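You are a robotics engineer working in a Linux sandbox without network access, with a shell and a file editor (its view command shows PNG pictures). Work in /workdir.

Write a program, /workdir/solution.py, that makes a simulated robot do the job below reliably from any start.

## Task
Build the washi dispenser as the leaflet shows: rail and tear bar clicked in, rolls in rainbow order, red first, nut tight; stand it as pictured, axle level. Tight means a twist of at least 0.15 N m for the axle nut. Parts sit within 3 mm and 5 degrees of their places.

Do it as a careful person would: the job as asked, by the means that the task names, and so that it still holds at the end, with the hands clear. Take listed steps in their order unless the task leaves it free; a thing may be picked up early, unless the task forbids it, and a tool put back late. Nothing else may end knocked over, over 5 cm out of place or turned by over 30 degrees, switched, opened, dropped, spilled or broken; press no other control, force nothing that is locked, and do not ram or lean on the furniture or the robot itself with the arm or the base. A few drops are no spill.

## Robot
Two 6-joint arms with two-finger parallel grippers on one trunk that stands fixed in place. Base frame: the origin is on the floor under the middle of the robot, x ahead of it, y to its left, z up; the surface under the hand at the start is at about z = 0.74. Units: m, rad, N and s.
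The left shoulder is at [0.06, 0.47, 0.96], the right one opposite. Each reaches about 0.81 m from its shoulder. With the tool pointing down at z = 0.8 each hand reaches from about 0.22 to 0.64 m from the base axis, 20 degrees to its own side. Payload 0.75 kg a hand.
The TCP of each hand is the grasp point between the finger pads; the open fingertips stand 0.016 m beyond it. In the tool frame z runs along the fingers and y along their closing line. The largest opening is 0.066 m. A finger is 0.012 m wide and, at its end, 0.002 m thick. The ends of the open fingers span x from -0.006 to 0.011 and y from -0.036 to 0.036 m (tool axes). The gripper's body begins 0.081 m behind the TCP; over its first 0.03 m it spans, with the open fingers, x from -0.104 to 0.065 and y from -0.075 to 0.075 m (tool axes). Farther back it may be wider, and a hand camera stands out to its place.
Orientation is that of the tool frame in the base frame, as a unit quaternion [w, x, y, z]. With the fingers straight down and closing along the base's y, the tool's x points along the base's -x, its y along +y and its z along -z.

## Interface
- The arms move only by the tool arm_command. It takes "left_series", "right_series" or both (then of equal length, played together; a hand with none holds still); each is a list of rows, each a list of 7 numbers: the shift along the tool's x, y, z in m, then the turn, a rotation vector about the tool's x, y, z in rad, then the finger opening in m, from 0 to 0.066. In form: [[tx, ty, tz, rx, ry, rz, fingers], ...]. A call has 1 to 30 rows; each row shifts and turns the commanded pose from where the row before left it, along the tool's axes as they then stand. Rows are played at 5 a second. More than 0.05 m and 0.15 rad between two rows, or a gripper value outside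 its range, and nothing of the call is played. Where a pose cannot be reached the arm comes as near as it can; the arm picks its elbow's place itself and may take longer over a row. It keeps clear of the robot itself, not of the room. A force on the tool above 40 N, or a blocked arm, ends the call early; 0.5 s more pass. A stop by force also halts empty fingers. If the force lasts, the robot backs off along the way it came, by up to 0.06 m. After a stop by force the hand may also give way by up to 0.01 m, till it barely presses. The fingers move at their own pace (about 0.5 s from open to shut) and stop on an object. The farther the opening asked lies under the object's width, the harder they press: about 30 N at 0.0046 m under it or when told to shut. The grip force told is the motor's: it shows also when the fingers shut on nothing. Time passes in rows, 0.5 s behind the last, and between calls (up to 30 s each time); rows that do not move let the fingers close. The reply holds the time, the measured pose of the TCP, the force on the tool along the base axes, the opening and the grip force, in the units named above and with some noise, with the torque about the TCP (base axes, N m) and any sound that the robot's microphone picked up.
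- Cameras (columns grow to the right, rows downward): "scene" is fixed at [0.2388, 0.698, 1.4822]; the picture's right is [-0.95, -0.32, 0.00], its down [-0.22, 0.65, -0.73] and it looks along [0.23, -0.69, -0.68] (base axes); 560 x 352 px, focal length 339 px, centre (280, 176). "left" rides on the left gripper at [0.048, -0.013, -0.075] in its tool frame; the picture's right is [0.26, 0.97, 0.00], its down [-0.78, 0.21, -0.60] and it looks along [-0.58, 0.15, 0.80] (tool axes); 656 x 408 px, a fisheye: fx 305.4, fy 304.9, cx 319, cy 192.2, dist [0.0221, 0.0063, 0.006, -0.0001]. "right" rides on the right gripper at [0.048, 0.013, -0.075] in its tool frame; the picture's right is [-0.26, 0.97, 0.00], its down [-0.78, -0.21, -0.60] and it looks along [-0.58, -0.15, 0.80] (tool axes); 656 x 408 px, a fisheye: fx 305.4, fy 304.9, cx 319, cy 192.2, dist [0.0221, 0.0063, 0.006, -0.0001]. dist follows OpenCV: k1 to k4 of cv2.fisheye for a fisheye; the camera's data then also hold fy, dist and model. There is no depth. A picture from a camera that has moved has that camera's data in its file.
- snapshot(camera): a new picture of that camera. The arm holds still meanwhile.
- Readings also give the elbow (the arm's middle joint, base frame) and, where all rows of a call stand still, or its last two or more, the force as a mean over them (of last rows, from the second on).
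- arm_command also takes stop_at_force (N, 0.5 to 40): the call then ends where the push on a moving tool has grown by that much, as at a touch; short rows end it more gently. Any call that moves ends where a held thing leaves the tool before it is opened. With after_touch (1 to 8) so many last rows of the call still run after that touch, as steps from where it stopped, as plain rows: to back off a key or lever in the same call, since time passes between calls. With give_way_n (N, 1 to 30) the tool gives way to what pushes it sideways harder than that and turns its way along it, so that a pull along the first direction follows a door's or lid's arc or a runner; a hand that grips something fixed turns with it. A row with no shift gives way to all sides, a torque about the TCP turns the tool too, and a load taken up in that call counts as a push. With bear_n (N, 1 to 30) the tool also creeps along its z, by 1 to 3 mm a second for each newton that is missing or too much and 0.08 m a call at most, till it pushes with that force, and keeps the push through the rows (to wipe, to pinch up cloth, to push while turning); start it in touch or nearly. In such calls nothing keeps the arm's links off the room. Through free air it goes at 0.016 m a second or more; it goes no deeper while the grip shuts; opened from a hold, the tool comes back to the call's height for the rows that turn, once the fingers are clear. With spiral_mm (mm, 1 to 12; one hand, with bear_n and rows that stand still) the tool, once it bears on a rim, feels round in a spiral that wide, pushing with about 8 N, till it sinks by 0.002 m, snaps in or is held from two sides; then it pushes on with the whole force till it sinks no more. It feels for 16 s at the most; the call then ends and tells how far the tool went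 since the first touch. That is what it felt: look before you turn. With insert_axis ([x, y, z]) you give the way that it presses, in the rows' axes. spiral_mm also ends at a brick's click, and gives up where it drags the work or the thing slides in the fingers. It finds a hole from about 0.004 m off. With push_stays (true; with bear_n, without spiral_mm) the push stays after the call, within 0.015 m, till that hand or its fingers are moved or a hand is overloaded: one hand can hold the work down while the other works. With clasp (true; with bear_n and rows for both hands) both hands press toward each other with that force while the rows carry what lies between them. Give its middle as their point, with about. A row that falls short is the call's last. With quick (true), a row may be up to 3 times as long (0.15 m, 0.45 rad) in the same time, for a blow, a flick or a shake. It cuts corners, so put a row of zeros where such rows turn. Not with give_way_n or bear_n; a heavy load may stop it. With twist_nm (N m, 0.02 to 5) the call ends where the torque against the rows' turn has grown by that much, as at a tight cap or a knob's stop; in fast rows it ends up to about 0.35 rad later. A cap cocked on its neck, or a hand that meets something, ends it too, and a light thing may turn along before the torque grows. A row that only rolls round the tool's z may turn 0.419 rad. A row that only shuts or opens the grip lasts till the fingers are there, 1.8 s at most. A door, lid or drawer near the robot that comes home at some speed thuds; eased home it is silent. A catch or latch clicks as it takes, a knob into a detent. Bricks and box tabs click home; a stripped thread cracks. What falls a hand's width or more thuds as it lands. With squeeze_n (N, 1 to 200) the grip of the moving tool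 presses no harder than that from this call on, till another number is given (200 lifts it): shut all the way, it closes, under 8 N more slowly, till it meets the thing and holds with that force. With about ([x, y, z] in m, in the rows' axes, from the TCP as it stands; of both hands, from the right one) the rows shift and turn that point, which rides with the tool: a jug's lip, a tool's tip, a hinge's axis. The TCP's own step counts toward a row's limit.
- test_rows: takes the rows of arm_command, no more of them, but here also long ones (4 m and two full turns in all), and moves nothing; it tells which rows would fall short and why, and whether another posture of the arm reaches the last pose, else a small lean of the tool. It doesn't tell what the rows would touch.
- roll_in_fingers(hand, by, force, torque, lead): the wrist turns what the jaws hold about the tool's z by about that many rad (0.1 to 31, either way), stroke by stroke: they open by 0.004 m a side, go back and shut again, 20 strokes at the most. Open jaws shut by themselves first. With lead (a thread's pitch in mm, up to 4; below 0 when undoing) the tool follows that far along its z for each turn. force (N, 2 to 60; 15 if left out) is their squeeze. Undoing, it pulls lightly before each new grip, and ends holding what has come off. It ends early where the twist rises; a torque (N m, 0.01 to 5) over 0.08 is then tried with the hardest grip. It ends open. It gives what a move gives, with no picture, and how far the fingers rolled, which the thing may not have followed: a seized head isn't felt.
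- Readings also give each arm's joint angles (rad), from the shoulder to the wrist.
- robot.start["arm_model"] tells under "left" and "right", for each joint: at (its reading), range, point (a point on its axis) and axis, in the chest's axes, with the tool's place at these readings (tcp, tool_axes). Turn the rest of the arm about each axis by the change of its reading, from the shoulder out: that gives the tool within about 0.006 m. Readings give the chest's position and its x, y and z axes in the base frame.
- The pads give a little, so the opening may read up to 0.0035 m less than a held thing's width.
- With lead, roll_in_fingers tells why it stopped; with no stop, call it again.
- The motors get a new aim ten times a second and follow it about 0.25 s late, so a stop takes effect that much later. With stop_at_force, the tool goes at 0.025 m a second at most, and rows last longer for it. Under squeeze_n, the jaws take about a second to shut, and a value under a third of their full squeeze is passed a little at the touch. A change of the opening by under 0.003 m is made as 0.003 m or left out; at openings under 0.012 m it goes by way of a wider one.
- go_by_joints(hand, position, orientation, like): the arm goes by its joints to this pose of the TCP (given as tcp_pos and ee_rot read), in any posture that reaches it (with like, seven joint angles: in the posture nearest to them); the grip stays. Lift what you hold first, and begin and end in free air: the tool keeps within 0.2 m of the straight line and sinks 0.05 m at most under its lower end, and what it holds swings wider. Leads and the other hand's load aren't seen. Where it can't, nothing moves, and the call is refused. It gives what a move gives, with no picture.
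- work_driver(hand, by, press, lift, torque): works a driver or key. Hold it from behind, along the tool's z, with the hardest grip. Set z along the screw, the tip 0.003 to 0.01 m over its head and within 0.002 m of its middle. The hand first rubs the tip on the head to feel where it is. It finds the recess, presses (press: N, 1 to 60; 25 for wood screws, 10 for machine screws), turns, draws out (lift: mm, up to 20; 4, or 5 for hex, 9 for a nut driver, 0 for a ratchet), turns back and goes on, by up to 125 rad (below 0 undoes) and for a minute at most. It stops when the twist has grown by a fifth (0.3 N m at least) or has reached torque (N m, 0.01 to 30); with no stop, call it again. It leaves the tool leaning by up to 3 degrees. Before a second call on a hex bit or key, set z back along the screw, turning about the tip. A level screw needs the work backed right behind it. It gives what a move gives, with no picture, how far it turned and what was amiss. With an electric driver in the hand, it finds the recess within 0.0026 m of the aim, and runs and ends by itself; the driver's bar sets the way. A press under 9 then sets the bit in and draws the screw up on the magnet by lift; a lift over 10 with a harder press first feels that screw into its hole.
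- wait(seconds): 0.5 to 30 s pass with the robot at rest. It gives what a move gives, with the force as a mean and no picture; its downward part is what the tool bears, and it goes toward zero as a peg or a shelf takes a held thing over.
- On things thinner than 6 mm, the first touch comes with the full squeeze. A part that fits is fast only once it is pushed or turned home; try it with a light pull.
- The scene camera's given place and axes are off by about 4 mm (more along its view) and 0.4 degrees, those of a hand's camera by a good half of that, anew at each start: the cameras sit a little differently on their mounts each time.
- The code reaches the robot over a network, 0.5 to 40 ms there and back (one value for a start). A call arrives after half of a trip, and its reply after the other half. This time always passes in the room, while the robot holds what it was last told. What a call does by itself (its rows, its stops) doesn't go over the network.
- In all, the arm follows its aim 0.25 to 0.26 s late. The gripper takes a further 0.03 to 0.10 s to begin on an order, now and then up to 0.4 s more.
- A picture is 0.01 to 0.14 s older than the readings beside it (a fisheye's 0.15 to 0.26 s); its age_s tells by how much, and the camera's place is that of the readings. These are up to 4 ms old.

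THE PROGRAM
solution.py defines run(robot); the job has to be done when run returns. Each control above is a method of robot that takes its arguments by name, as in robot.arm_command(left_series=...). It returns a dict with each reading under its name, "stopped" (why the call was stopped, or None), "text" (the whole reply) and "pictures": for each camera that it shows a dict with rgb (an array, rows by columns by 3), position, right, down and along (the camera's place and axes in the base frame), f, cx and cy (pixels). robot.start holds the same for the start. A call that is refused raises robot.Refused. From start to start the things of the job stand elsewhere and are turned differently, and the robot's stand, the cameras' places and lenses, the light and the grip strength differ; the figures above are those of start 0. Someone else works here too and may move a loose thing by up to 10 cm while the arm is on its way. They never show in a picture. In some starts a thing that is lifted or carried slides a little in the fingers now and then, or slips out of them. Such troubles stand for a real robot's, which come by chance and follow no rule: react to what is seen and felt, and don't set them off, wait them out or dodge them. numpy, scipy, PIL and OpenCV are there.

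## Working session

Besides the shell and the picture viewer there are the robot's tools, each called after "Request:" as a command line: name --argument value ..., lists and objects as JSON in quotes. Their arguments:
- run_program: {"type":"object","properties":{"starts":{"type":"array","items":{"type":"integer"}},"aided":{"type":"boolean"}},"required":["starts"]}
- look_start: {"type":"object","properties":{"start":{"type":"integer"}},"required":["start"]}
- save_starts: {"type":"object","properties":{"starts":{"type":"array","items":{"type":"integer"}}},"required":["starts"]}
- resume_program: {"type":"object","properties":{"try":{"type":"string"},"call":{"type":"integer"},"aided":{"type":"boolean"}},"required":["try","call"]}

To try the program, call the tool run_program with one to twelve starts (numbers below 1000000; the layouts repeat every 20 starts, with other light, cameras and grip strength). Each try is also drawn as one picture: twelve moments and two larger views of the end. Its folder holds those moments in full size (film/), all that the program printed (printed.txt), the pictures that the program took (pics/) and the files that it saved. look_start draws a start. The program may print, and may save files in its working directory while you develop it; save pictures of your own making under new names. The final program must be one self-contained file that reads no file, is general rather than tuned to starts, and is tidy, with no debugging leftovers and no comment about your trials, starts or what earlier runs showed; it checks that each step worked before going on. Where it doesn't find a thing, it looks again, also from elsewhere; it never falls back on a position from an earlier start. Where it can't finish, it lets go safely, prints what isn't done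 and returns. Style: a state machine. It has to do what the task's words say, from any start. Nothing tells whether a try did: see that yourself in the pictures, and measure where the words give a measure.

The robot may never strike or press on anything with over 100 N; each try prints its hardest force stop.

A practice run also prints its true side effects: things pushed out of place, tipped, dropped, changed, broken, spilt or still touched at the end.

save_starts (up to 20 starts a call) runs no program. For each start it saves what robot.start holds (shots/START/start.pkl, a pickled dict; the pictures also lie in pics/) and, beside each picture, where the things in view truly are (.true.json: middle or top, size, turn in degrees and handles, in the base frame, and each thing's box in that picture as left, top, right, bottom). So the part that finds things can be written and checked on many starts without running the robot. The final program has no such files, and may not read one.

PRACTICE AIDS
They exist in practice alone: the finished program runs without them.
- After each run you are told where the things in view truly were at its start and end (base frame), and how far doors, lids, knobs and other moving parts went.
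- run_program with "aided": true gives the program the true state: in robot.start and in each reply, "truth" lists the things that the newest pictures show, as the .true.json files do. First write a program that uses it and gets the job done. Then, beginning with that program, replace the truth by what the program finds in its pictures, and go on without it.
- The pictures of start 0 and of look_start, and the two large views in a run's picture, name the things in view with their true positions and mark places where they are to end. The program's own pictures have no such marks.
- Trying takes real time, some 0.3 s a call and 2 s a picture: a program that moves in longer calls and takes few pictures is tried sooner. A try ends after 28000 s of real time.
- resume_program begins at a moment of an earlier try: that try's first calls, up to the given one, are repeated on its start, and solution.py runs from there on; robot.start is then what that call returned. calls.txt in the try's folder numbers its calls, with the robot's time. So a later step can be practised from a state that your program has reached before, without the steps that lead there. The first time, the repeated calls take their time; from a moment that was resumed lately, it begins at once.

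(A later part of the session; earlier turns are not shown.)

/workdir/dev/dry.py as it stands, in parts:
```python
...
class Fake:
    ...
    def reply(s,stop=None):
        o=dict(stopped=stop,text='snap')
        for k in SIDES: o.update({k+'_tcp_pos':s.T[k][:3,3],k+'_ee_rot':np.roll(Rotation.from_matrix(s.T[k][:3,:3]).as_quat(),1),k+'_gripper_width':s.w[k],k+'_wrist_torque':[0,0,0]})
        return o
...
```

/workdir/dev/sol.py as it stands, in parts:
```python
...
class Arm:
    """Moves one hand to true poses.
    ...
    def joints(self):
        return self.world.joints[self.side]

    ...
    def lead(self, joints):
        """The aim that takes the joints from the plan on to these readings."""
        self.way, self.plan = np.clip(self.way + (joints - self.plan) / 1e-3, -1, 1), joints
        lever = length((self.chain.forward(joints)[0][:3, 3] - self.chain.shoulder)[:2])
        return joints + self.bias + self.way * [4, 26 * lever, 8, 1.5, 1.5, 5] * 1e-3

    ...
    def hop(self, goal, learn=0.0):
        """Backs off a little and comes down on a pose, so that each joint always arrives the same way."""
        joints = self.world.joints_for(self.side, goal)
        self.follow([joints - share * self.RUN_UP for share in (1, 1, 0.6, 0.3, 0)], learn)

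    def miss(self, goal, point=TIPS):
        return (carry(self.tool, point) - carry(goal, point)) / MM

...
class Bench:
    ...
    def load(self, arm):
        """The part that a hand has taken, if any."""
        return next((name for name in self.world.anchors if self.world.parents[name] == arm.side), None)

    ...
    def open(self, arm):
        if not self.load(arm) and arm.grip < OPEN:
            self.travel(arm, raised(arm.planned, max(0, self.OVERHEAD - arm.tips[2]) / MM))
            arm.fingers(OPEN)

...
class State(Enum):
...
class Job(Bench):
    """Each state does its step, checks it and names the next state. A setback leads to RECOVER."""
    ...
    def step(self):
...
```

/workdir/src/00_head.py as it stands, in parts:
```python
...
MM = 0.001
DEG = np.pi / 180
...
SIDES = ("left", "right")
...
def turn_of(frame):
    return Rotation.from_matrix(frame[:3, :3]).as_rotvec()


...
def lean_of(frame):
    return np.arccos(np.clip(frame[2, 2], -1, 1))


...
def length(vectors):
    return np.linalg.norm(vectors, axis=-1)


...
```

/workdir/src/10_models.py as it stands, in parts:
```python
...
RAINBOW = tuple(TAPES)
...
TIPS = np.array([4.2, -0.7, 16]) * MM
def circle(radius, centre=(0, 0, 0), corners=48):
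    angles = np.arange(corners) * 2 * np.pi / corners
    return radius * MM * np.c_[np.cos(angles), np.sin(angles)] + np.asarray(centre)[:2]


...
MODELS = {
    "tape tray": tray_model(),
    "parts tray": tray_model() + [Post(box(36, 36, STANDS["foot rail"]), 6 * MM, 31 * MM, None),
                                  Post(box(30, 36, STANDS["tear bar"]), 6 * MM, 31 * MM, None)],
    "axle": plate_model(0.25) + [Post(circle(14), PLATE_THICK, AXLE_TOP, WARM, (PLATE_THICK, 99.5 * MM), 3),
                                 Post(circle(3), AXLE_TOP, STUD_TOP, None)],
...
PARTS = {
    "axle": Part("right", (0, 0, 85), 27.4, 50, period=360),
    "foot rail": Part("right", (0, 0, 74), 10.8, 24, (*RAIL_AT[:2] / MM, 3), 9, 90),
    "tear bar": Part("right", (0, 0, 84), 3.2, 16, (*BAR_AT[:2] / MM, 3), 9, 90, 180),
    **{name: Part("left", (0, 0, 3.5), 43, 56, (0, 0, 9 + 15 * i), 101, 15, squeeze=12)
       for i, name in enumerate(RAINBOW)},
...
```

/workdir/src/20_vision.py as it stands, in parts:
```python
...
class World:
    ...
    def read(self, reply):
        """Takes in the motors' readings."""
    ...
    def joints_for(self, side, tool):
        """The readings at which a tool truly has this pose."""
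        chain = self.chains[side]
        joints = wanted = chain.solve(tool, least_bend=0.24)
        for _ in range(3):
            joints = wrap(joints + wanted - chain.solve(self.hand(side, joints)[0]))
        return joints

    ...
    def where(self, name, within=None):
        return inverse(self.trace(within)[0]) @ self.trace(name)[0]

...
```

```bash
cd /workdir && cat src/50_job.py; cat dev/dry.py; cat build.py
```

```text
# ------------------------------------------------------------- state machine

class State(Enum):
    SURVEY = "find the parts"
    PLACE_BASE = "stand the axle between the arms"
    FETCH = "take the next part"
    FIT = "put the part in its place"
    CHECK = "see that the part is in its place"
    CLICK = "click the part in"
    TIGHTEN = "tighten the nut"
    LAY_DOWN = "stand the dispenser with its axle level"
    INSPECT = "see that the dispenser stands as pictured"
    RECOVER = "get the hands free"
    GIVE_UP = "let go"
    DONE = "done"


class Job(Bench):
    """Each state does its step, checks it and names the next state. A setback leads to RECOVER."""

    SETBACKS_PER_STEP = 6
    TIGHT = 0.17    # N m

    def __init__(self, robot):
        super().__init__(robot)
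        self.robot = robot
        self.todo = [name for name in PARTS if name != "axle"]
        self.state, self.failed, self.setbacks, self.trouble = State.SURVEY, None, 0, ""
        self.tight = False

    def run(self):
        while self.state is not State.DONE:
            self.step()

    def step(self):
        try:
            self.state = getattr(self, "on_" + self.state.name.lower())()
        except (Setback, self.robot.Refused) as trouble:
            self.setbacks, self.trouble = self.setbacks + 1, str(trouble)
            if self.state is not State.RECOVER:
                self.failed = self.state
            self.state = State.RECOVER if self.setbacks <= self.SETBACKS_PER_STEP else State.GIVE_UP

    def next_part(self):
        self.todo.pop(0)
        self.setbacks = 0
        return State.PLACE_BASE if self.todo else State.TIGHTEN

    def on_survey(self):
        """Finds the trays, learns the arms' errors from several views of them, and finds the parts."""
        for arm, tray in zip(self.arms, TRAYS):
            self.world.see_fingers(arm.picture())
            self.find_tray(arm, tray)
        for arm, tray in zip(self.arms[::-1], TRAYS[::-1]):
            for turn, tilt, distance in ((0, 0, 0.34), (60, 0, 0.34), (-60, 0, 0.34), (0, -22, 0.28), (0, 14, 0.4)):
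                self.travel(arm, arm.viewing(self.world.where(tray)[:3, 3], turn, tilt, distance, 0))
                self.look(arm, tray)
            self.stand_by(arm)
            self.look(arm, tray)
        self.last_seen["axle"] = self.site(ahead=0.1)[:3, 3]
        self.homes.update({name: self.world.where("parts tray") @ pose(at) for name, at in STANDS.items()})
        for name in (*RAINBOW, "axle", *STANDS, "end plate", "nut"):
            if not self.world.knows(name):
                self.find(name)
        return State.PLACE_BASE

    def find_tray(self, arm, tray):
        world, guess = self.world, np.r_[0.42, 0.55 * arm.chain.shoulder[1], TABLE]
        for turn in (0, 30, -30, None):
            frames = matches(arm.picture(), world.camera(arm.side)[0], MODELS[tray], np.eye(4),
                             np.arange(-120, -59, 6) * DEG, TABLE, 8 * MM, most=3)
            guesses = [(frame, spread([20, 20, 0.2], [0.05, 0.05, 5])) for frame in frames if frame[1, 3] * guess[1] > 0]
            world.put(tray, pose(guess), spread(0, 0))
            if world.see(arm.picture(), tray, guesses, 0.6, reach=40):
                return
            if turn is not None:
                self.travel(arm, arm.viewing(guess, turn, distance=0.4))
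        raise Setback(f"the {tray} is nowhere to be seen")

    def on_place_base(self):
        """Brings the axle within the reach of both arms, its plate's straight edge toward the robot."""
        world, arm = self.world, self.right
        for _ in range(4):
            off = inverse(self.site()) @ world.where("axle")
            if not self.holds(arm, "axle"):
                if length(off[:3, 3]) < 20 * MM and abs(yaw_of(off)) < 15 * DEG:
                    return State.FETCH
                self.fetch("axle", lambda grasp: raised(self.site() @ grasp, 35))
            grasp = inverse(world.where("axle", arm.side))
            turns = sorted(np.arange(-180, 180, 30) * DEG, key=abs)
            sites = (self.site(self.FACING + turn, ahead) for ahead in (0, 0.06, 0.12) for turn in turns)
            site = next((site for site in sites if arm.reaches(site @ grasp)), self.homes["axle"])
            arm.move(raised(site @ grasp, 35), step=15, learn=0.5)
            self.set_down(arm, "axle", site)
            if not self.watch("axle"):
                self.lose("axle")
                self.find("axle")
        raise Setback("the axle does not get to its place")

    def on_fetch(self):
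        name = self.todo[0]
        arm = self.hands_for(name)[0]
        if not self.holds(arm, name):
            if name == "end plate":
                self.look_down(arm, name)
            self.fetch(name, lambda grasp: self.over_seat(name, inverse(grasp), 125))
        return State.FIT

    def look_down(self, arm, name):
        """Looks at the dispenser from above, as the hand stands when it puts this part on."""
        base = self.world.where("axle")
        yaw = yaw_of(base) + PARTS[name].facing * DEG
        self.stand_by(self.hands_for(name)[1])
        self.open(arm)
        self.travel(arm, grip_pose(carry(base, (*np.array(PARTS[name].seat[:2]) * MM, 0.155)) - 0.03 * heading(yaw), yaw))
        self.nudged()
        if not self.watch("axle"):
            self.lose("axle")
            self.find("axle")
            raise Setback("the dispenser has moved")

    def on_fit(self):
        name = self.todo[0]
        arm, part = self.hands_for(name)[0], PARTS[name]
        self.thread(arm, name)
        held = self.world.where(name, arm.side)
        if name in RAINBOW:
            arm.move(self.over_seat(name, held, max(part.seat[2] + 3, 58)), step=6)
        elif name == "end plate":
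            self.lower_plate(arm, held)
        else:
            list(arm.press(arm.planned, [3.5]))
        self.let_go(arm, name, self.seat(name, held), "axle")
        return State.CHECK

    def lower_plate(self, arm, held):
        """Turns the end plate to and fro on the stud until it sinks over the rail and the bar."""
        tops = (SOCKET_FLOOR + ROD_LENGTH) / MM
        arm.move(self.over_seat("end plate", held, tops + 2), step=2)
        for wiggle in (0, 1.5, 1.5, 3, 3):
            if arm.sink(self.over_seat("end plate", held, tops), 2.5, 7, wiggle) > 4:
                return
        raise Setback("the end plate does not go over the rail and the bar")

    def on_check(self):
        world, name = self.world, self.todo[0]
        arm, seat = self.hands_for(name)[0], pose(np.array(PARTS[name].seat) * MM)
        if name == "end plate":
            seat = seat @ turned(-4 * DEG * Y, -14 * MM * X)
        world.put(name, seat, spread([0.6, 0.6, 1], [1, 3 if name == "end plate" else 1, 0.5]), "axle")
        self.look_down(arm, name)
        seen = [world.see(hand.picture(), name, self.guesses(name), 0.6) for hand in self.arms]
        if name in RAINBOW and tape_colour(arm.picture(), inverse(world.camera(arm.side)[0]) @ world.where(name)) != name:
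            seen = []
        if True not in seen:
            world.forget(name)
        if True not in seen or world.where(name, "axle")[2, 3] > seat[2, 3] + 3 * MM:
            self.state = State.FETCH
            raise Setback(f"the {name} is not in its place")
        if name in STANDS:
            return State.CLICK
        if name in RAINBOW:
            self.merge(name, Post(circle(22), seat[2, 3], seat[2, 3] + ROLL_WIDTH, None))
        return self.next_part()

    def merge(self, name, *shapes):
        """From now on a part counts as a piece of the dispenser."""
        self.world.models["axle"] = [*self.world.models["axle"], *shapes]
        self.world.forget(name)

    def on_click(self):
        """Pushes on the top of the rail or the bar, harder and harder, until it snaps in."""
        world, arm, name = self.world, self.right, self.todo[0]
        at, top = np.array(PARTS[name].seat) * MM, ROD_LENGTH * Z
        goal = arm.leaning(carry(world.where(name), top), yaw_of(world.where("axle")) + np.pi)
        self.travel(arm, raised(goal, 12))
        arm.fingers(3 * MM)
        arm.settle(raised(goal, 4))
        if arm.sink(goal, 2.5, 4) > 4:
            raise Setback(f"the fingers miss the top of the {name}")
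        goal = pose((carry(world.where("axle"), at + top) - carry(goal, TIPS)) * [1, 1, 0]) @ goal
        touch, heard = arm.tips[2], False
        for force in arm.press(goal, range(5, 33, 3)):
            heard = "snap" in arm.reply["text"] or "click" in arm.reply["text"]
            if heard or arm.tips[2] < touch - 5 * MM or length(arm.miss(goal)[:2]) > 4:
                break
        list(arm.press(goal, (force / 2, 0)))
        arm.move(raised(goal, 40), step=10)
        self.look_down(arm, name)
        if not self.watch(name) or not (heard or force > 30):
            raise Setback(f"the {name} does not click in")
        outline = circle(6, at) if name == "foot rail" else box(4, 16, at)
        self.merge(name, Post(outline, PLATE_THICK, AXLE_TOP, WARM))
        return self.next_part()

    def on_tighten(self):
        """The left hand holds the end plate while the right one turns the nut, stroke by stroke."""
        world, arm = self.world, self.right
        self.hold_dispenser()
        resisted = 0
        for stroke in range(20):
            world.loosen("axle", spread([1, 1, 0.1], [0, 0, 1]))
            world.loosen("nut", spread([0, 0, 0.7], 0))
            world.loosen("end plate", spread([0, 0, 0.3], [0, 1, 0]))
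            if stroke:
                arm.move(self.at_nut(0), self.at_nut(-110), step=45)
            else:
                self.travel(arm, raised(self.at_nut(-110), 25))
                arm.fingers(PARTS["nut"].opening * MM)
            self.look(arm, "end plate")
            if not self.look(arm, "nut") and not stroke:
                raise Setback("the nut does not show on the axle")
            if not stroke:
                arm.move(raised(self.at_nut(-110), 5), step=8)
            arm.settle(self.at_nut(-110), within=1.3)
            arm.fingers(0)
            if abs(arm.opening / MM - PARTS["nut"].width) > 2:
                raise Setback("the nut is not in the fingers")
            resisted += self.turn_nut(0.3 if resisted else self.TIGHT, 60 if resisted else 220) or resisted > 0
            arm.fingers(PARTS["nut"].opening * MM)
            if resisted >= 4:
                break
        else:
            raise Setback("the nut does not get tight")
        self.tight, self.setbacks = True, 0
        arm.move(raised(arm.planned, 40), step=10)
        self.left.fingers(OPEN)
        self.left.move(self.left.planned @ pose(-60 * MM * Z), step=10)
        self.stand_by(self.left)
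        return State.LAY_DOWN

    def hold_dispenser(self):
        arm, base = self.left, self.world.where("axle")
        hold = grip_pose(carry(base, np.array([-42, -5, 103.5]) * MM), yaw_of(base) + 4 * DEG, 85 * DEG)
        before = hold @ pose(-35 * MM * Z)
        arm.move(raised(hold @ pose(-100 * MM * Z), 30), before, learn=0.5)
        arm.settle(before, within=2)
        arm.move(hold, step=8)
        arm.settle(hold, within=1.5)
        arm.fingers(0)
        if not 46 * MM < arm.opening < 58 * MM:
            raise Setback("the left hand has not got the end plate")

    def at_nut(self, turn):
        """The right tool on the nut, its wrist turned clockwise by so many degrees."""
        nut = self.world.where("nut")[:3, 3]
        return grip_pose(nut + 3 * MM * Z, self.right.bearing(nut) - turn * DEG)

    def turn_nut(self, twist, by):
        """Turns the gripped nut. True if that ends at this twist."""
        try:
            self.right.move(*map(self.at_nut, np.linspace(-110, by - 110, 30)[1:]), step=45, twist_nm=twist)
        except Setback as stop:
            if "twist" not in str(stop) and "torque" not in str(stop):
                raise
            return True
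        return False

    def on_lay_down(self):
        """Takes the dispenser by the nut, sets it farther out and tips it over its straight edge."""
        world, arm = self.world, self.right
        self.look_down(arm, "nut")
        self.look(arm, "end plate")
        self.look(arm, "nut")
        edge, nut = PLATE[0, 1] * Y, (STUD_TOP - 4.5 * MM) * Z
        site = self.site(-90 * DEG, 0.11, np.vstack([PLATE, PLATE[:2] - [0, STUD_TOP]]))
        tilt = np.pi - lean_of(arm.leaning(carry(site, nut), 0, least=6))

        def holding(base, tipped=0.0):
            tips = carry(base @ turned(tipped * X, edge), nut)
            return grip_pose(tips, yaw_of(base) + np.pi / 2, min(tilt + tipped, 42 * DEG)) @ pose(2.5 * MM * Z)

        start = holding(world.where("axle"))
        self.travel(arm, raised(start, 20))
        arm.fingers(PARTS["nut"].opening * MM)
        arm.settle(raised(start, 14), within=1.5)
        arm.settle(start)
        arm.fingers(0)
        if abs(arm.opening / MM - PARTS["nut"].width) > 2:
            raise Setback("the nut is not in the fingers")
        self.homes["axle"] = site @ turned(np.pi / 2 * X, edge)
        self.failed = self.state = State.INSPECT
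        arm.move(raised(start, 9), raised(holding(site), 9), step=5)
        arm.hop(holding(site))
        arm.move(*(holding(site, tipped * DEG) for tipped in range(5, 91, 5)), step=6)
        arm.fingers(PARTS["nut"].opening * MM)
        arm.move(pose((-15 * MM, 0, 25 * MM)) @ arm.planned, step=6)
        return State.INSPECT

    def on_inspect(self):
        world, arm = self.world, self.right
        world.put("axle", self.homes["axle"], spread([4, 4, 0.5], [1, 1, 4], upright(self.homes["axle"])))
        self.open(arm)
        self.travel(arm, arm.viewing(carry(world.where("axle"), 0.06 * Z), distance=0.28))
        if not self.watch("axle"):
            self.lose("axle")
            self.find("axle")
        if lean_of(world.where("axle") @ pose(turn=-np.pi / 2 * X)) > 5 * DEG:
            self.state = State.LAY_DOWN
            raise Setback("the axle is not level")
        self.stand_by(arm)
        print("The dispenser is built and stands with its axle level.")
        return State.DONE

    def on_recover(self):
        """Frees both hands, keeping what they still hold, and goes back to the step that failed."""
        dropped = None
        for arm in self.arms[::-1]:
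            name = self.load(arm)
            if name and not self.holds(arm, name):
                self.lose(name)
                dropped = name
            arm.ease()
            if not self.load(arm):
                arm.fingers(min(OPEN, max(arm.grip, arm.opening + 10 * MM)))
            self.stand_by(arm)
        if dropped == "axle":
            self.find("axle")
        elif dropped and self.failed is State.FIT:
            return State.CHECK
        return State.PLACE_BASE if self.failed in (State.FETCH, State.FIT) else self.failed

    def on_give_up(self):
        """Puts back what the hands hold, takes them away and tells what is left to do."""
        for arm in self.arms[::-1]:
            name = self.load(arm)
            try:
                if name and self.holds(arm, name):
                    self.travel(arm, raised(self.homes[name] @ inverse(self.world.where(name, arm.side)), 35))
                    self.set_down(arm, name, self.homes[name])
                else:
                    arm.fingers(min(OPEN, arm.opening + 10 * MM))
                self.stand_by(arm)
            except (Setback, self.robot.Refused) as trouble:
                print(f"The {arm.side} hand stays where it is: {trouble}.")
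        left = [f"fit the {name}" for name in self.todo] + [State.TIGHTEN.value] * (not self.tight)
        print(f"Could not {self.failed.value}: {self.trouble}.")
        print(f"Not done: {', '.join(left + [State.LAY_DOWN.value])}.")
        return State.DONE


def run(robot):
    Job(robot).run()
# kinematic dry run: perfect robot, truth instead of vision
from util import *
import sol,traceback
class Fake:
    class Refused(Exception): pass
    def __init__(s,st):
        s.start=st;s.T={k:World.tool_reading(st,k) for k in SIDES};s.w={k:.066 for k in SIDES};s.n=0;s.rows=0;s.stat={};s.job=None;s.turned=0
    def reply(s,stop=None):
        o=dict(stopped=stop,text='snap')
        for k in SIDES: o.update({k+'_tcp_pos':s.T[k][:3,3],k+'_ee_rot':np.roll(Rotation.from_matrix(s.T[k][:3,:3]).as_quat(),1),k+'_gripper_width':s.w[k],k+'_wrist_torque':[0,0,0]})
        return o
    def arm_command(s,**kw):
        s.n+=1;J=s.job;k='left' if 'left_series' in kw else 'right';ch=J.world.chains[k]
        for r in kw[k+'_series']:
            assert length(r[:3])<.05 and (length(r[3:6])<.15 or length(r[:5])<1e-6),r
            q0=ch.solve(s.T[k]);s.T[k]=s.T[k]@pose(r[:3],r[3:6]);q=ch.solve(s.T[k]);s.rows+=1
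            tag=J.state.name+(':'+J.todo[0] if J.todo else '')
            P=[np.vstack([carry(s.T[x],HP),carry(s.T[x],[[0,0,-.14],[0,0,-.2]])]) for x in SIDES]
            gap=length(P[0][:,None]-P[1][None]).min();wr=carry(s.T[k],-.2*Z)
            for key,v in(('j5',q[4]),('j3',q[2]),('j6',3.14-abs(q[5])),('j4',3.14-abs(q[3])),('-dq',-np.abs(q-q0)[:5].max()),('gap',gap),('body',length(wr[:2]*[1,.6]))):
                if v<s.stat.get(key,(9,))[0]: s.stat[key]=(round(float(v),2),tag)
            n='axle' if J.state is State.PLACE_BASE else J.todo[0] if J.todo else 'nut'
            s.w[k]=r[6] or (.051 if k=='left' and not J.todo else PARTS[n].width*MM)
        if 'twist_nm' in kw:
            s.turned+=1
            if s.turned>2: return s.reply('twist')
        return s.reply()
HP=np.array([(x,y,-81) for x in(-30,0,65) for y in(-75,0,75)]+[(-104,y,z) for y in(-22,22) for z in(-81,-120)]+[(4,y,16) for y in(-35,35)])*MM
class Dry(Job):
    def look(s,a,n): return True
    def find_tray(s,a,t): s.world.put(t,s.T[t],spread(0,0))
    def spot(s,a,n,rests=None):
        s.world.put(n,s.T.get(n,s.T['tape tray']@pose(.006*Z)),spread(0,0));return True
    def choose_grasp(s,a,n,d):
        g=super().choose_grasp(a,n,d);s.g.append('%s%d%s'%(n[:2],round(180-lean_of(g)/DEG),'' if a.reaches(d(g)) else '!'));return g
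Arm.picture=lambda s:None;World.see_fingers=lambda s,p:None;World.see=lambda *a,**k:True
for s in map(int,sys.argv[1:]):
    r=Fake(pickle.load(open(f'/workdir/shots/{s}/start.pkl','rb')));J=r.job=Dry(r);J.T=start_truth(s);J.g=[];sol.tape_colour=lambda p,f:J.todo[0];t0=time.time();sol.print=lambda *a:None
    while J.state is not State.DONE:
        J.step()
        if J.state is State.RECOVER: print('  setback',J.failed,J.trouble);break
    print(s,J.site()[:2,3],r.n,r.rows,'%.0fs'%(time.time()-t0),*J.g,*['%s %s %s'%(k,v[0],v[1][:9]) for k,v in r.stat.items()])
import glob,sys
s=''.join(open(f).read() for f in sorted(glob.glob('/workdir/src/*.py'))).rstrip()+'\n'
open('/workdir/dev/sol.py','w').write(s)
for f in sys.argv[1:]: s+='\n\n'+open(f).read()
open('/workdir/solution.py','w').write(s)
```

```bash
cd /workdir && cat dev/util.py dev/mj.py; sed -n 1,80p dev/harness.py; ls runs; ls runs/026_start13; tail -5 runs/026_start13/calls.txt
```

```text
import sys,pickle,json,time,glob
sys.path.insert(0,'/workdir/dev')
from sol import *
np.set_printoptions(precision=3,suppress=True,linewidth=200)
NAMES={'dispenser axle':'axle','dispenser parts tray':'parts tray','axle nut':'nut',**{c+' striped washi roll':c for c in RAINBOW}}
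def truth(things):
    out={}
    for t in things:
        n=NAMES.get(t['name'],t['name'])
        if n not in MODELS: continue
        T=pose([*t['centre'][:2],t['foot_top_z'][0]],t['yaw']*DEG*Z)
        out[n]=T@pose([.016,.003,0]) if n in('axle','end plate') else T
    return out
def start_truth(s):
    return truth([t for c in('scene','left','right') for t in json.load(open(f'/workdir/shots/{s}/pics/000_{c}.true.json'))['things']])
def overlay(pic,fits,s=2,box=None,text=None):
    im=cv2.resize(np.clip(pic.image,0,255).astype(np.uint8),None,fx=s,fy=s,interpolation=cv2.INTER_CUBIC)
    for f in fits:
        ok=getattr(f,'found',None)
        for i,u in enumerate(f.pixels):
            c=(0,255,0) if ok is not None and len(ok)==len(f.pixels) and ok[i] else (255,0,255)
            cv2.circle(im,(int((u[0]+.5)*s),int((u[1]+.5)*s)),1 if s>1 else 0,c,-1)
    if box: im=np.ascontiguousarray(im[int(box[1]*s):int(box[3]*s),int(box[0]*s):int(box[2]*s)])
    if text: cv2.putText(im,text,(4,im.shape[0]-8),0,.5,(255,255,255),1)
    return im
def sheet(ims,name='a',cols=3):
    ims=list(ims)
    while len(ims)%cols: ims.append(ims[0]*0)
    cv2.imwrite(f'/workdir/view/{name}.png',np.vstack([np.hstack(ims[i:i+cols]) for i in range(0,len(ims),cols)])[...,::-1])
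def plot(series,name='a',w=1100,h=150,cols=1):
    """series: list of (title,[curves]) ; curve = y or (x,y)"""
    ims=[];C=[(255,60,60),(0,160,0),(60,60,255),(200,150,0),(200,0,200),(0,170,170)]
    for title,curves in series:
        im=np.full((h,w,3),255,np.uint8);cs=[(np.arange(len(c)),np.array(c)) if not isinstance(c,tuple) else tuple(map(np.array,c)) for c in curves]
        x0,x1=min(c[0].min() for c in cs),max(c[0].max() for c in cs);y0,y1=min(c[1].min() for c in cs),max(c[1].max() for c in cs)+1e-9
        f=lambda x,y:np.c_[40+(x-x0)/(x1-x0+1e-9)*(w-50),h-8-(y-y0)/(y1-y0)*(h-16)].astype(np.int32)
        if y0<0<y1: cv2.polylines(im,[f(np.array([x0,x1]),np.zeros(2))],False,(200,200,200))
        for c,col in zip(cs,C*5):
            P=f(*c);cv2.polylines(im,[P],False,col,1,cv2.LINE_AA)
            for p in P: cv2.circle(im,tuple(map(int,p)),1,col,-1)
        cv2.putText(im,'%.1f  %s'%(y1,title),(0,12),0,.4,(0,0,0));cv2.putText(im,'%.1f'%y0,(0,h-4),0,.4,(0,0,0));cv2.putText(im,'%.1f..%.1f'%(x0,x1),(w-110,h-4),0,.4,(0,0,0));im[-1]=0;ims.append(im)
    sheet(ims,name,cols)
import sys,glob,cv2,numpy as np
# usage: mj.py dir cols scale x0,y0,x1,y1(in 1x px or -) patterns...
d,cols,sc,box=sys.argv[1],int(sys.argv[2]),float(sys.argv[3]),sys.argv[4]
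ims=[]
for pat in sys.argv[5:]:
    for f in sorted(glob.glob(f'/workdir/runs/{d}*/{pat}*')):
        im=cv2.imread(f)
        if im is None: continue
        k=2 if f.endswith('jpg') else 1
        if box!='-':
            b=[int(v)*k for v in box.split(',')];im=im[b[1]:b[3],b[0]:b[2]]
        im=cv2.resize(im,None,fx=sc/k,fy=sc/k,interpolation=cv2.INTER_AREA if sc<k else cv2.INTER_CUBIC)
        if ims: im=cv2.resize(im,ims[0].shape[1::-1])
        cv2.putText(im,f.split('_start')[1][:-4],(3,12),0,.42,(0,255,255),1);ims.append(im)
while len(ims)%cols: ims.append(ims[0]*0)
cv2.imwrite('/workdir/view/a.png',np.vstack([np.hstack(ims[i:i+cols]) for i in range(0,len(ims),cols)]))
import pickle,time,traceback
np.set_printoptions(precision=1,suppress=True,linewidth=200)
NAMES={'dispenser axle':'axle','dispenser parts tray':'parts tray','axle nut':'nut',**{c+' striped washi roll':c for c in RAINBOW}}
LOG=open('log.txt','w')
def log(*a): print(*a,file=LOG,flush=True)
def truth(things):
    out={}
    for t in things:
        n=NAMES.get(t['name'],t['name'])
        if n not in MODELS: continue
        T=pose([*t['centre'][:2],t['foot_top_z'][0]],t['yaw']*DEG*Z)
        out[n]=T@pose([.016,.003,0]) if n in('axle','end plate') else T
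    return out
class Spy:
    def __init__(s,r,n=0):
        s.r=r;s.start=r.start;s.Refused=r.Refused;s.n=n;s.T={};s.raw={};s.note(r.start)
    def note(s,o):
        s.T.update(truth(o.get('truth',[])));s.raw.update({NAMES.get(t['name'],t['name']):t for t in o.get('truth',[])})
    def tell(s,n):
        t=s.raw.get(n);return t and '%s %s yaw %s tilt %s z %s'%(n,t['centre'][:2],t['yaw'],t['tilt'],t['foot_top_z'])
    def __getattr__(s,name):
        f=getattr(s.r,name)
        def g(**kw):
            s.n+=1;o=f(**kw);s.note(o)
            extra=[l for l in o['text'].split('\n') if not l.replace('left','right').startswith(('right_tcp','right_ee','right_force','right_mean','right_wrist','right_grip','right_joint','right_elbow','clock','chest','right joints'))]
            if name!='snapshot' and (extra or o['stopped']): log('   #%d'%s.n,name,extra,o['stopped'])
            return o
        return g
def overlay(pic,fits,s=2):
    im=cv2.resize(np.clip(pic.image,0,255).astype(np.uint8),None,fx=s,fy=s,interpolation=cv2.INTER_CUBIC)
    for f in fits:
        ok=getattr(f,'found',None)
        for i,u in enumerate(f.pixels):
            c=(0,255,0) if ok is not None and len(ok)==len(f.pixels) and ok[i] else (255,0,255)
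            cv2.circle(im,(int((u[0]+.5)*s),int((u[1]+.5)*s)),1,c,-1)
    return im
class Lab:
    def __init__(s,robot,ck=None):
        s.r=Spy(robot)
        if ck:
            d=pickle.load(open('/workdir/runs/'+ck,'rb'));s.W=World.__new__(World);s.W.__dict__.update(d['W']);s.r.n=d['n'];s.r.T=d['T']
            s.W.chains={k:Chain(v) for k,v in d['sh'].items()}
        else: s.W=World(robot.start)
        s.L,s.R=[Arm(s.r,s.W,k) for k in SIDES]
        if ck:
            for a in(s.L,s.R): a.aim,a.plan,a.bias,a.way,a.grip=d[a.side]
    def save(s,tag):
        pickle.dump(dict(W={k:v for k,v in s.W.__dict__.items() if k!='chains'},sh={k:c.shoulder for k,c in s.W.chains.items()},n=s.r.n,T=s.r.T,**{a.side:(a.aim,a.plan,a.bias,a.way,a.grip) for a in(s.L,s.R)}),open(tag+'.pkl','wb'));log('CHECKPOINT',tag,s.r.n)
    def look(s,a,names,tag='',reach=12,**kw):
        p=a.picture();fits=[];out=[]
        for n in names:
            rc=40 if 'tray' in n else reach
            if s.W.parents[n] in SIDES: s.W.loosen(n,spread(.3,.7,inverse(s.W.where(n,s.W.parents[n]))@pose(TIPS)))
            f,_=s.W.fit(p,n,rc);ok=s.W.see(p,n,rc,**kw);fits.append(f);out.append('%s%s %d/%.2f/%.1f'%('' if ok else '!',n,f.count,f.support,f.surprise))
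        cv2.imwrite('v%03d_%s.jpg'%(s.r.n,tag),overlay(p,fits)[...,::-1]);log('  look',s.r.n,a.side,tag,*out)
        return p
    def err(s,a,goal,point=TIPS): return (carry(a.tool,point)-carry(goal,point))/MM
    def settle(s,a,goal,point=TIPS,**kw):
        n=s.r.n;e=s.err(a,goal,point);ok=a.settle(goal,point,**kw);log('  settle',e,'->',s.err(a,goal,point),s.r.n-n,ok);return ok
    def view(s,a,target,dist,yaw,tilt=0,up=0.1):
        T=grip_pose(target,yaw,tilt);cam=T@s.W.mounts[a.side]
        return pose(target-carry(cam,dist*unit(np.array([0,-up,1.]))))@T
    def park(s,a):
        sg=1 if a.side=='left' else -1
        a.swing(grip_pose([.36,.30*sg,.95],-.5*sg))
    def calibrate(s):
        W=s.W
        for k in SIDES: W.see(Picture(k,s.r.start['pictures'][k]),k,30)
        for n,T in s.r.T.items(): W.put(n,T,spread([3,3,.2],[.05,.05,2]) if n not in('foot rail','tear bar') else spread([2,2,.2],2))
        s.park(s.R)
        for a,names in((s.L,['tape tray',*RAINBOW,'axle']),(s.R,['parts tray','end plate','axle','nut','foot rail','tear bar'])):
            c=W.where(names[0])[:3,3];b=a.bearing(c)
            for dy,tilt,dist in((0,0,.34),(1.1,0,.34),(-1.1,0,.34),(0,-.4,.28),(0,.25,.42)):
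                g=s.view(a,c,dist,b+dy,tilt,0);g[2,3]=max(g[2,3],.91)
                if a.reaches(g): a.swing(g);s.look(a,[n for n in names if W.knows(n)],'cal')
            s.park(a);x=W.state[W.slots[a.side]];log(a.side,x[:6]/DEG,x[6:12]*100,x[12:15]*1000,x[15:18]/DEG)
def run(robot):
    try: main(robot)
    except Exception: log(traceback.format_exc());print('EXC')

002_start1
003_start0
004_start16
005_start1
005_start13
005_start7
006_start13
007_start16
007_start36
008_start13
008_start6
009_start13
010_start13
011_start13
012_start13
013_start13
014_start13
015_start13
016_start13
017_start13
018_start13
019_start13
020_start13
021_start13
022_start13
023_start13
024_start13
025_start13
026_start13
calls.txt
down.pkl
film
film.png
grip.pkl
log.txt
pics
printed.txt
solution.py
v563_.jpg
v566_.jpg
v567_obs.jpg
v568_.jpg
v570_.jpg
v575_.jpg
v577_.jpg
v579_.jpg
v581_.jpg
v583_tip.jpg
v585_tip.jpg
v587_tip.jpg
v589_tip.jpg
v591_tip.jpg
v592_tip.jpg
v594_tip.jpg
v596_tip.jpg
v598_tip.jpg
v600_tip.jpg
v601_tip.jpg
599 857.3 s arm_command
600 857.3 s snapshot
601 857.4 s snapshot
602 858.7 s arm_command
603 860.5 s arm_command
```

```bash
cd /workdir && ls shots/0 shots/0/pics; python3 -c "
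import json
d=json.load(open('shots/0/pics/000_scene.true.json'))
print(json.dumps(d)[:3500])"
```

```text
shots/0:
pics
start.pkl

shots/0/pics:
000_left.json
000_left.png
000_left.true.json
000_right.json
000_right.png
000_right.true.json
000_scene.json
000_scene.png
000_scene.true.json
{"time_s": 0.0, "things": [{"name": "dispenser axle", "centre": [0.535, -0.073, 0.8], "size": [0.092, 0.056, 0.121], "yaw": -170.0, "tilt": 0, "foot_top_z": [0.74, 0.861], "box": [252, 141, 282, 178]}, {"name": "red striped washi roll", "centre": [0.493, 0.269, 0.753], "size": [0.044, 0.044, 0.015], "yaw": 5.0, "tilt": 0, "foot_top_z": [0.746, 0.761], "box": [228, 247, 246, 266]}, {"name": "orange striped washi roll", "centre": [0.427, 0.307, 0.753], "size": [0.044, 0.044, 0.015], "yaw": -69.0, "tilt": 0, "foot_top_z": [0.746, 0.761], "box": [247, 267, 266, 287]}, {"name": "yellow striped washi roll", "centre": [0.558, 0.22, 0.753], "size": [0.044, 0.044, 0.015], "yaw": 90.0, "tilt": 0, "foot_top_z": [0.746, 0.761], "box": [214, 227, 231, 244]}, {"name": "green striped washi roll", "centre": [0.618, 0.31, 0.753], "size": [0.044, 0.044, 0.015], "yaw": 14.0, "tilt": 0, "foot_top_z": [0.746, 0.761], "box": [176, 247, 195, 265]}, {"name": "blue striped washi roll", "centre": [0.481, 0.396, 0.753], "size": [0.044, 0.044, 0.015], "yaw": -123.0, "tilt": 0, "foot_top_z": [0.746, 0.761], "box": [209, 293, 230, 315]}, {"name": "purple striped washi roll", "centre": [0.427, 0.206, 0.753], "size": [0.044, 0.044, 0.015], "yaw": 68.0, "tilt": 0, "foot_top_z": [0.746, 0.761], "box": [262, 235, 279, 252]}, {"name": "end plate", "centre": [0.45, -0.227, 0.762], "size": [0.092, 0.056, 0.009], "yaw": -90.0, "tilt": 0, "foot_top_z": [0.758, 0.767], "box": [296, 134, 311, 153]}, {"name": "tear bar", "centre":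 [0.57, -0.311, 0.8], "size": [0.004, 0.016, 0.108], "yaw": -90.0, "tilt": 1, "foot_top_z": [0.746, 0.854], "box": [278, 104, 283, 122]}, {"name": "foot rail", "centre": [0.57, -0.213, 0.8], "size": [0.012, 0.012, 0.108], "yaw": -90.0, "tilt": 0, "foot_top_z": [0.746, 0.854], "box": [269, 116, 273, 138]}, {"name": "axle nut", "centre": [0.476, -0.334, 0.751], "size": [0.024, 0.024, 0.011], "yaw": -134.0, "tilt": 0, "foot_top_z": [0.746, 0.757], "box": [303, 124, 309, 130]}, {"name": "dispenser parts tray", "centre": [0.5, -0.263, 0.755], "size": [0.26, 0.28, 0.031], "yaw": -90.0, "tilt": 0, "foot_top_z": [0.74, 0.771], "box": [245, 112, 329, 170]}, {"name": "tape tray", "centre": [0.507, 0.298, 0.745], "size": [0.26, 0.28, 0.011], "yaw": -90.0, "tilt": 0, "foot_top_z": [0.74, 0.751], "box": [149, 214, 296, 336]}]}
```

```bash
cd /workdir && cat > dev/trace.py <<'EOF'
import pickle,time,traceback,os,sys
np.set_printoptions(precision=1,suppress=True,linewidth=200)
NAMES={'dispenser axle':'axle','dispenser parts tray':'parts tray','axle nut':'nut',**{c+' striped washi roll':c for c in RAINBOW}}
LOG=open('log.txt','w')
def log(*a): print(*a,file=LOG,flush=True)
RESUME=None
class Spy:
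    def __init__(s,r):
        s.r=r;s.start=r.start;s.Refused=r.Refused;s.n=0;s.raw={};s.clock=0;s.note(r.start)
    def note(s,o):
        s.clock=o.get('clock',s.clock)
        for t in o.get('truth',[]):
            n=NAMES.get(t['name'],t['name']);old=s.raw.get(n);s.raw[n]=t
            if old and n in MODELS and G.get('job') and G['job'].world.parents.get(n) is None and length(np.subtract(old['centre'],t['centre']))>.004:
                log('   TRUTH moved #%d'%s.n,n,old['centre'],old['yaw'],'->',s.tell(n))
    def tell(s,n):
        t=s.raw.get(n);return t and '%s yaw %s tilt %s z %s'%(t['centre'][:2],t['yaw'],t['tilt'],t['foot_top_z'])
    def __getattr__(s,name):
        f=getattr(s.r,name)
        def g(**kw):
            s.n+=1
            try: o=f(**kw)
            except s.Refused as e: log('   #%d REFUSED'%s.n,e);raise
            s.note(o)
            extra=[l for l in o['text'].split('\n') if not l.replace('left','right').startswith(('right_tcp','right_ee','right_force','right_mean','right_wrist','right_grip','right_joint','right_elbow','clock','chest','right joints'))]
            if name!='snapshot' and (extra or o['stopped']): log('   #%d TEXT'%s.n,extra,o['stopped'])
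            if name!='snapshot': s.last=o
            return o
        return g
G={}
class Pk(pickle.Pickler):
    def persistent_id(s,o):
        if isinstance(o,Spy): return 'robot'
        if isinstance(o,State): return 'State.'+o.name
        if isinstance(o,type) and globals().get(o.__name__) is o and o.__module__==Job.__module__: return o.__name__
class Up(pickle.Unpickler):
    def persistent_load(s,k): return G['spy'] if k=='robot' else eval(k)
def overlay(pic,fits,s=2):
    im=cv2.resize(np.clip(pic.image,0,255).astype(np.uint8),None,fx=s,fy=s,interpolation=cv2.INTER_LINEAR)
    for f in fits:
        ok=getattr(f,'found',None)
        for i,u in enumerate(f.pixels):
            c=(0,255,0) if ok is not None and len(ok)==len(f.pixels) and ok[i] else (255,0,255)
            cv2.circle(im,(int((u[0]+.5)*s),int((u[1]+.5)*s)),1,c,-1)
    return im
def patch(cls,name):
    def deco(f):
        old=getattr(cls,name,None)
        if old: setattr(cls,name,lambda *a,**k:f(old,*a,**k))
    return deco
def p6(T): return '%s%s'%(T[:3,3]/MM,turn_of(T)/DEG)
FITS=[]
@patch(World,'fit')
def _(old,s,*a):
    r=old(s,*a);FITS.append(r[0]);return r
@patch(World,'learn')
def _(old,s,sl,fit):
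    G['learnt']=fit;return old(s,sl,fit)
@patch(World,'see')
def _(old,s,pic,name,*a,**k):
    FITS.clear();G['learnt']=None;r=old(s,pic,name,*a,**k);n=G['spy'].n
    if not FITS: log('  see',n,pic.side[0],name,'no guesses');return r
    f=G['learnt'] or max(FITS,key=lambda f:f.support)
    log('  see',n,pic.side[0],name,r,'%d/%.2f/%.1f g%d'%(f.count,f.support,f.surprise,FITS.index(f)),(s.parents[name] or '')[:1],p6(s.anchors[name]),G['spy'].tell(name) if s.parents[name] not in SIDES or not r else '')
    cv2.imwrite('v%04d_%s_%s.jpg'%(n,pic.side[0],name.replace(' ','')),overlay(pic,[f])[...,::-1],[1,80])
    return r
@patch(Arm,'settle')
def _(old,s,goal,point=TIPS,**k):
    n=G['spy'].n;e=s.miss(goal,point)
    try: return old(s,goal,point,**k)
    finally: log('  settle',G['spy'].n,s.side[0],e,'->',s.miss(goal,point),G['spy'].n-n)
@patch(Arm,'sink')
def _(old,s,goal,*a,**k):
    n=G['spy'].n;r=old(s,goal,*a,**k);log('  sink',G['spy'].n,s.side[0],s.miss(goal),G['spy'].n-n,s.reply[s.side+'_force']);return r
@patch(Arm,'fingers')
def _(old,s,w,*a,**k):
    old(s,w,*a,**k)
    if w==0: log('  shut',G['spy'].n,s.side[0],'%.1f'%(s.opening/MM),s.reply[s.side+'_grip_force'])
@patch(Job,'turn_nut')
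def _(old,s,*a,**k):
    q=s.right.joints[5];r=old(s,*a,**k);o=G['spy'].last
    log('  turn',G['spy'].n,a,r,'by %.0f'%((s.right.joints[5]-q)/DEG),'%.1f'%(s.right.opening/MM),o['right_wrist_torque'],o['right_force'],G['spy'].tell('nut'));return r
@patch(Bench,'choose_grasp')
def _(old,s,arm,name,*a,**k):
    g=old(s,arm,name,*a,**k);T=s.world.where(name)@g
    log('  grasp',name,'tilt %.0f'%(180-lean_of(T)/DEG),'q',s.world.joints_for(arm.side,T).round(2).tolist());return g
for _n in [n for n in dir(Job) if n.startswith('on_')]:
    @patch(Job,_n)
    def _(old,s):
        try: return old(s)
        except Setback as e: log('SETBACK #%d'%G['spy'].n,e,'@',' < '.join(f.name for f in traceback.extract_tb(e.__traceback__)[::-1] if f.name not in('_','<lambda>')));raise
def run(robot):
    spy=G['spy']=Spy(robot)
    try:
        if RESUME:
            job,spy.n,spy.raw=Up(open('/workdir/runs/'+RESUME,'rb')).load()
            if 'prepare' in globals(): prepare(job)
        else: job=Job(spy)
        G['job']=job;t0=time.time();setbacks=0
        while job.state is not State.DONE:
            pics,job.world.pictures=job.world.pictures,{}
            for a in job.arms: a.reply={k:v for k,v in a.reply.items() if k!='pictures'}
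            Pk(open('ck%04d.pkl'%spy.n,'wb')).dump((job,spy.n,spy.raw));job.world.pictures=pics
            log('STATE #%d'%spy.n,job.state.name,job.todo[:1],'clock %.0f real %.0f cpu %.0f'%(spy.clock,time.time()-t0,time.process_time()))
            setbacks+=job.state is State.RECOVER
            if setbacks>globals().get('MOST',99) or globals().get('STOP',lambda j:0)(job): print('halt');break
            job.step()
        log('END #%d'%spy.n,job.todo,'setbacks',setbacks,'clock %.0f real %.0f'%(spy.clock,time.time()-t0))
        for n in PARTS: log('  final',n,spy.tell(n))
    except Exception: log(traceback.format_exc());print('EXC')
EOF
python3 - <<'EOF'
s=open('/workdir/dev/dry.py').read()
s=s.replace("Arm.picture=lambda","""def lead(s,j): s.plan=j;return j
def sink(s,goal,force,most,wiggle=0):
    s.hop(goal);return 3 if most==4 else most+.1
def press(s,goal,forces,wiggle=0):
    for f in forces: yield f
Arm.lead=lead;Arm.sink=sink;Arm.press=press
Arm.picture=lambda""")
open('/workdir/dev/dry.py','w').write(s)
EOF
cd dev && OMP_NUM_THREADS=1 python3 dry.py 0 1 2 3 4 5 6 7 8 9 > /tmp/d1.txt 2>&1 &
cd /workdir/dev && OMP_NUM_THREADS=1 python3 dry.py 10 11 12 13 14 15 16 17 18 19 > /tmp/d2.txt 2>&1; wait; cat /tmp/d1.txt /tmp/d2.txt
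```

```text
0 [ 0.41 -0.03] 287 2315 14s ax8 fo12 te24 re12 or12 ye12 gr12 bl12 pu12 en0 nu0 j5 0.27 TIGHTEN j3 0.44 FETCH:end j6 0.44 TIGHTEN j4 1.06 TIGHTEN -dq -0.59 TIGHTEN gap 0.02 TIGHTEN body 0.22 INSPECT
1 [ 0.345 -0.03 ] 288 2345 12s ax0 fo0 te8 re0 or0 ye0 gr0 bl0 pu0 en0 nu0 j5 0.23 TIGHTEN j3 0.44 FIT:tear  j6 0.28 TIGHTEN j4 0.91 TIGHTEN -dq -0.73 TIGHTEN gap 0.02 TIGHTEN body 0.15 INSPECT
2 [ 0.344 -0.03 ] 287 2315 11s ax32 fo0 te8 re0 or0 ye0 gr0 bl0 pu0 en0 nu0 j5 0.23 TIGHTEN j3 0.44 FIT:tear  j6 0.28 TIGHTEN j4 0.91 TIGHTEN -dq -0.72 TIGHTEN gap 0.02 TIGHTEN body 0.15 INSPECT
3 [ 0.33 -0.02] 287 2294 11s ax24 fo0 te12 re0 or0 ye0 gr0 bl0 pu0 en0 nu0 j5 0.23 TIGHTEN j3 0.46 FIT:tear  j6 0.24 TIGHTEN j4 0.89 TIGHTEN -dq -0.74 TIGHTEN gap 0.02 TIGHTEN body 0.14 INSPECT
4 [ 0.398 -0.03 ] 288 2301 14s ax20 fo8 te24 re8 or8 ye8 gr8 bl8 pu8 en0 nu0 j5 0.27 TIGHTEN j3 0.44 FETCH:red j6 0.41 TIGHTEN j4 1.03 TIGHTEN -dq -0.62 TIGHTEN gap 0.02 TIGHTEN body 0.21 INSPECT
5 [ 0.402 -0.075] 290 2353 15s ax16 fo0 te4 re20 or20 ye20 gr20 bl20 pu20 en0 nu0 j5 0.25 TIGHTEN j3 0.44 FETCH:end j6 0.34 PLACE_BAS j4 0.99 TIGHTEN -dq -0.6 TIGHTEN gap 0.02 TIGHTEN body 0.21 INSPECT
6 [ 0.33 -0.03] 288 2324 12s ax16 fo0 te4 re0 or0 ye0 gr0 bl0 pu0 en0 nu8 j5 0.22 TIGHTEN j3 0.44 FIT:tear  j6 0.25 TIGHTEN j4 0.87 TIGHTEN -dq -0.75 TIGHTEN gap 0.02 TIGHTEN body 0.14 INSPECT
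7 [ 0.33 -0.03] 289 2383 13s ax0 fo0 te4 re0 or0 ye0 gr0 bl0 pu0 en0 nu0 j5 0.22 TIGHTEN j3 0.44 FIT:tear  j6 0.25 TIGHTEN j4 0.87 TIGHTEN -dq -0.75 TIGHTEN gap 0.02 TIGHTEN body 0.14 INSPECT
8 [ 0.349 -0.03 ] 290 2353 12s ax8 fo0 te12 re0 or0 ye0 gr0 bl0 pu0 en0 nu0 j5 0.23 TIGHTEN j3 0.46 PLACE_BAS j6 0.23 PLACE_BAS j4 0.92 TIGHTEN -dq -0.72 TIGHTEN gap 0.02 TIGHTEN body 0.16 INSPECT
9 [ 0.33 -0.03] 287 2296 11s ax0 fo0 te4 re0 or0 ye0 gr0 bl0 pu0 en0 nu0 j5 0.22 TIGHTEN j3 0.44 FIT:tear  j6 0.25 TIGHTEN j4 0.87 TIGHTEN -dq -0.75 TIGHTEN gap 0.02 TIGHTEN body 0.14 INSPECT
10 [ 0.33 -0.03] 287 2309 11s ax0 fo0 te4 re0 or0 ye0 gr0 bl0 pu0 en0 nu0 j5 0.22 TIGHTEN j3 0.44 FIT:tear  j6 0.25 TIGHTEN j4 0.87 TIGHTEN -dq -0.75 TIGHTEN gap 0.02 TIGHTEN body 0.14 INSPECT
11 [ 0.401 -0.03 ] 287 2325 15s ax24 fo12 te24 re28 or8 ye8 gr8 bl8 pu8 en0 nu0 j5 0.27 TIGHTEN j3 0.44 FETCH:red j6 0.42 TIGHTEN j4 1.04 TIGHTEN -dq -0.61 TIGHTEN gap 0.02 TIGHTEN body 0.21 INSPECT
12 [ 0.359 -0.03 ] 287 2297 11s ax0 fo0 te12 re4 or4 ye4 gr4 bl4 pu4 en0 nu0 j5 0.24 TIGHTEN j3 0.44 FIT:tear  j6 0.31 TIGHTEN j4 0.94 TIGHTEN -dq -0.69 TIGHTEN gap 0.02 TIGHTEN body 0.17 INSPECT
13 [ 0.348 -0.03 ] 287 2273 11s ax0 fo0 te12 re0 or0 ye0 gr0 bl0 pu0 en0 nu0 j5 0.23 TIGHTEN j3 0.44 FIT:yello j6 0.29 TIGHTEN j4 0.92 TIGHTEN -dq -0.72 TIGHTEN gap 0.02 TIGHTEN body 0.16 INSPECT
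14 [ 0.346 -0.03 ] 287 2314 12s ax16 fo0 te8 re0 or0 ye0 gr0 bl0 pu0 en0 nu0 j5 0.23 TIGHTEN j3 0.44 FIT:tear  j6 0.28 TIGHTEN j4 0.91 TIGHTEN -dq -0.72 TIGHTEN gap 0.02 TIGHTEN body 0.16 INSPECT
15 [ 0.343 -0.03 ] 289 2347 12s ax8 fo0 te8 re0 or0 ye0 gr0 bl0 pu0 en0 nu0 j5 0.23 TIGHTEN j3 0.44 FIT:tear  j6 0.28 TIGHTEN j4 0.91 TIGHTEN -dq -0.72 TIGHTEN gap 0.02 TIGHTEN body 0.15 INSPECT
16 [ 0.33 -0.03] 289 2349 11s ax0 fo0 te4 re0 or0 ye0 gr0 bl0 pu0 en0 nu0 j5 0.22 TIGHTEN j3 0.44 FIT:tear  j6 0.25 TIGHTEN j4 0.87 TIGHTEN -dq -0.75 TIGHTEN gap 0.02 TIGHTEN body 0.14 INSPECT
17 [ 0.358 -0.03 ] 287 2264 13s ax24 fo0 te12 re4 or4 ye4 gr4 bl4 pu4 en0 nu0 j5 0.24 TIGHTEN j3 0.44 FIT:tear  j6 0.31 TIGHTEN j4 0.94 TIGHTEN -dq -0.7 TIGHTEN gap 0.02 TIGHTEN body 0.17 INSPECT
18 [ 0.392 -0.03 ] 287 2307 14s ax16 fo8 te20 re8 or8 ye8 gr8 bl8 pu8 en0 nu0 j5 0.26 TIGHTEN j3 0.44 FETCH:red j6 0.39 TIGHTEN j4 1.02 TIGHTEN -dq -0.63 TIGHTEN gap 0.02 TIGHTEN body 0.2 INSPECT
19 [ 0.356 -0.03 ] 287 2297 13s ax4 fo0 te12 re4 or4 ye32 gr4 bl4 pu4 en0 nu0 j5 0.24 TIGHTEN j3 0.44 FIT:tear  j6 0.31 TIGHTEN j4 0.94 TIGHTEN -dq -0.69 TIGHTEN gap 0.02 TIGHTEN body 0.17 INSPECT
```

```bash
cd /workdir && echo "MOST=3" > dev/opt.py && python3 build.py dev/trace.py dev/opt.py
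```

```text
(no output)
```

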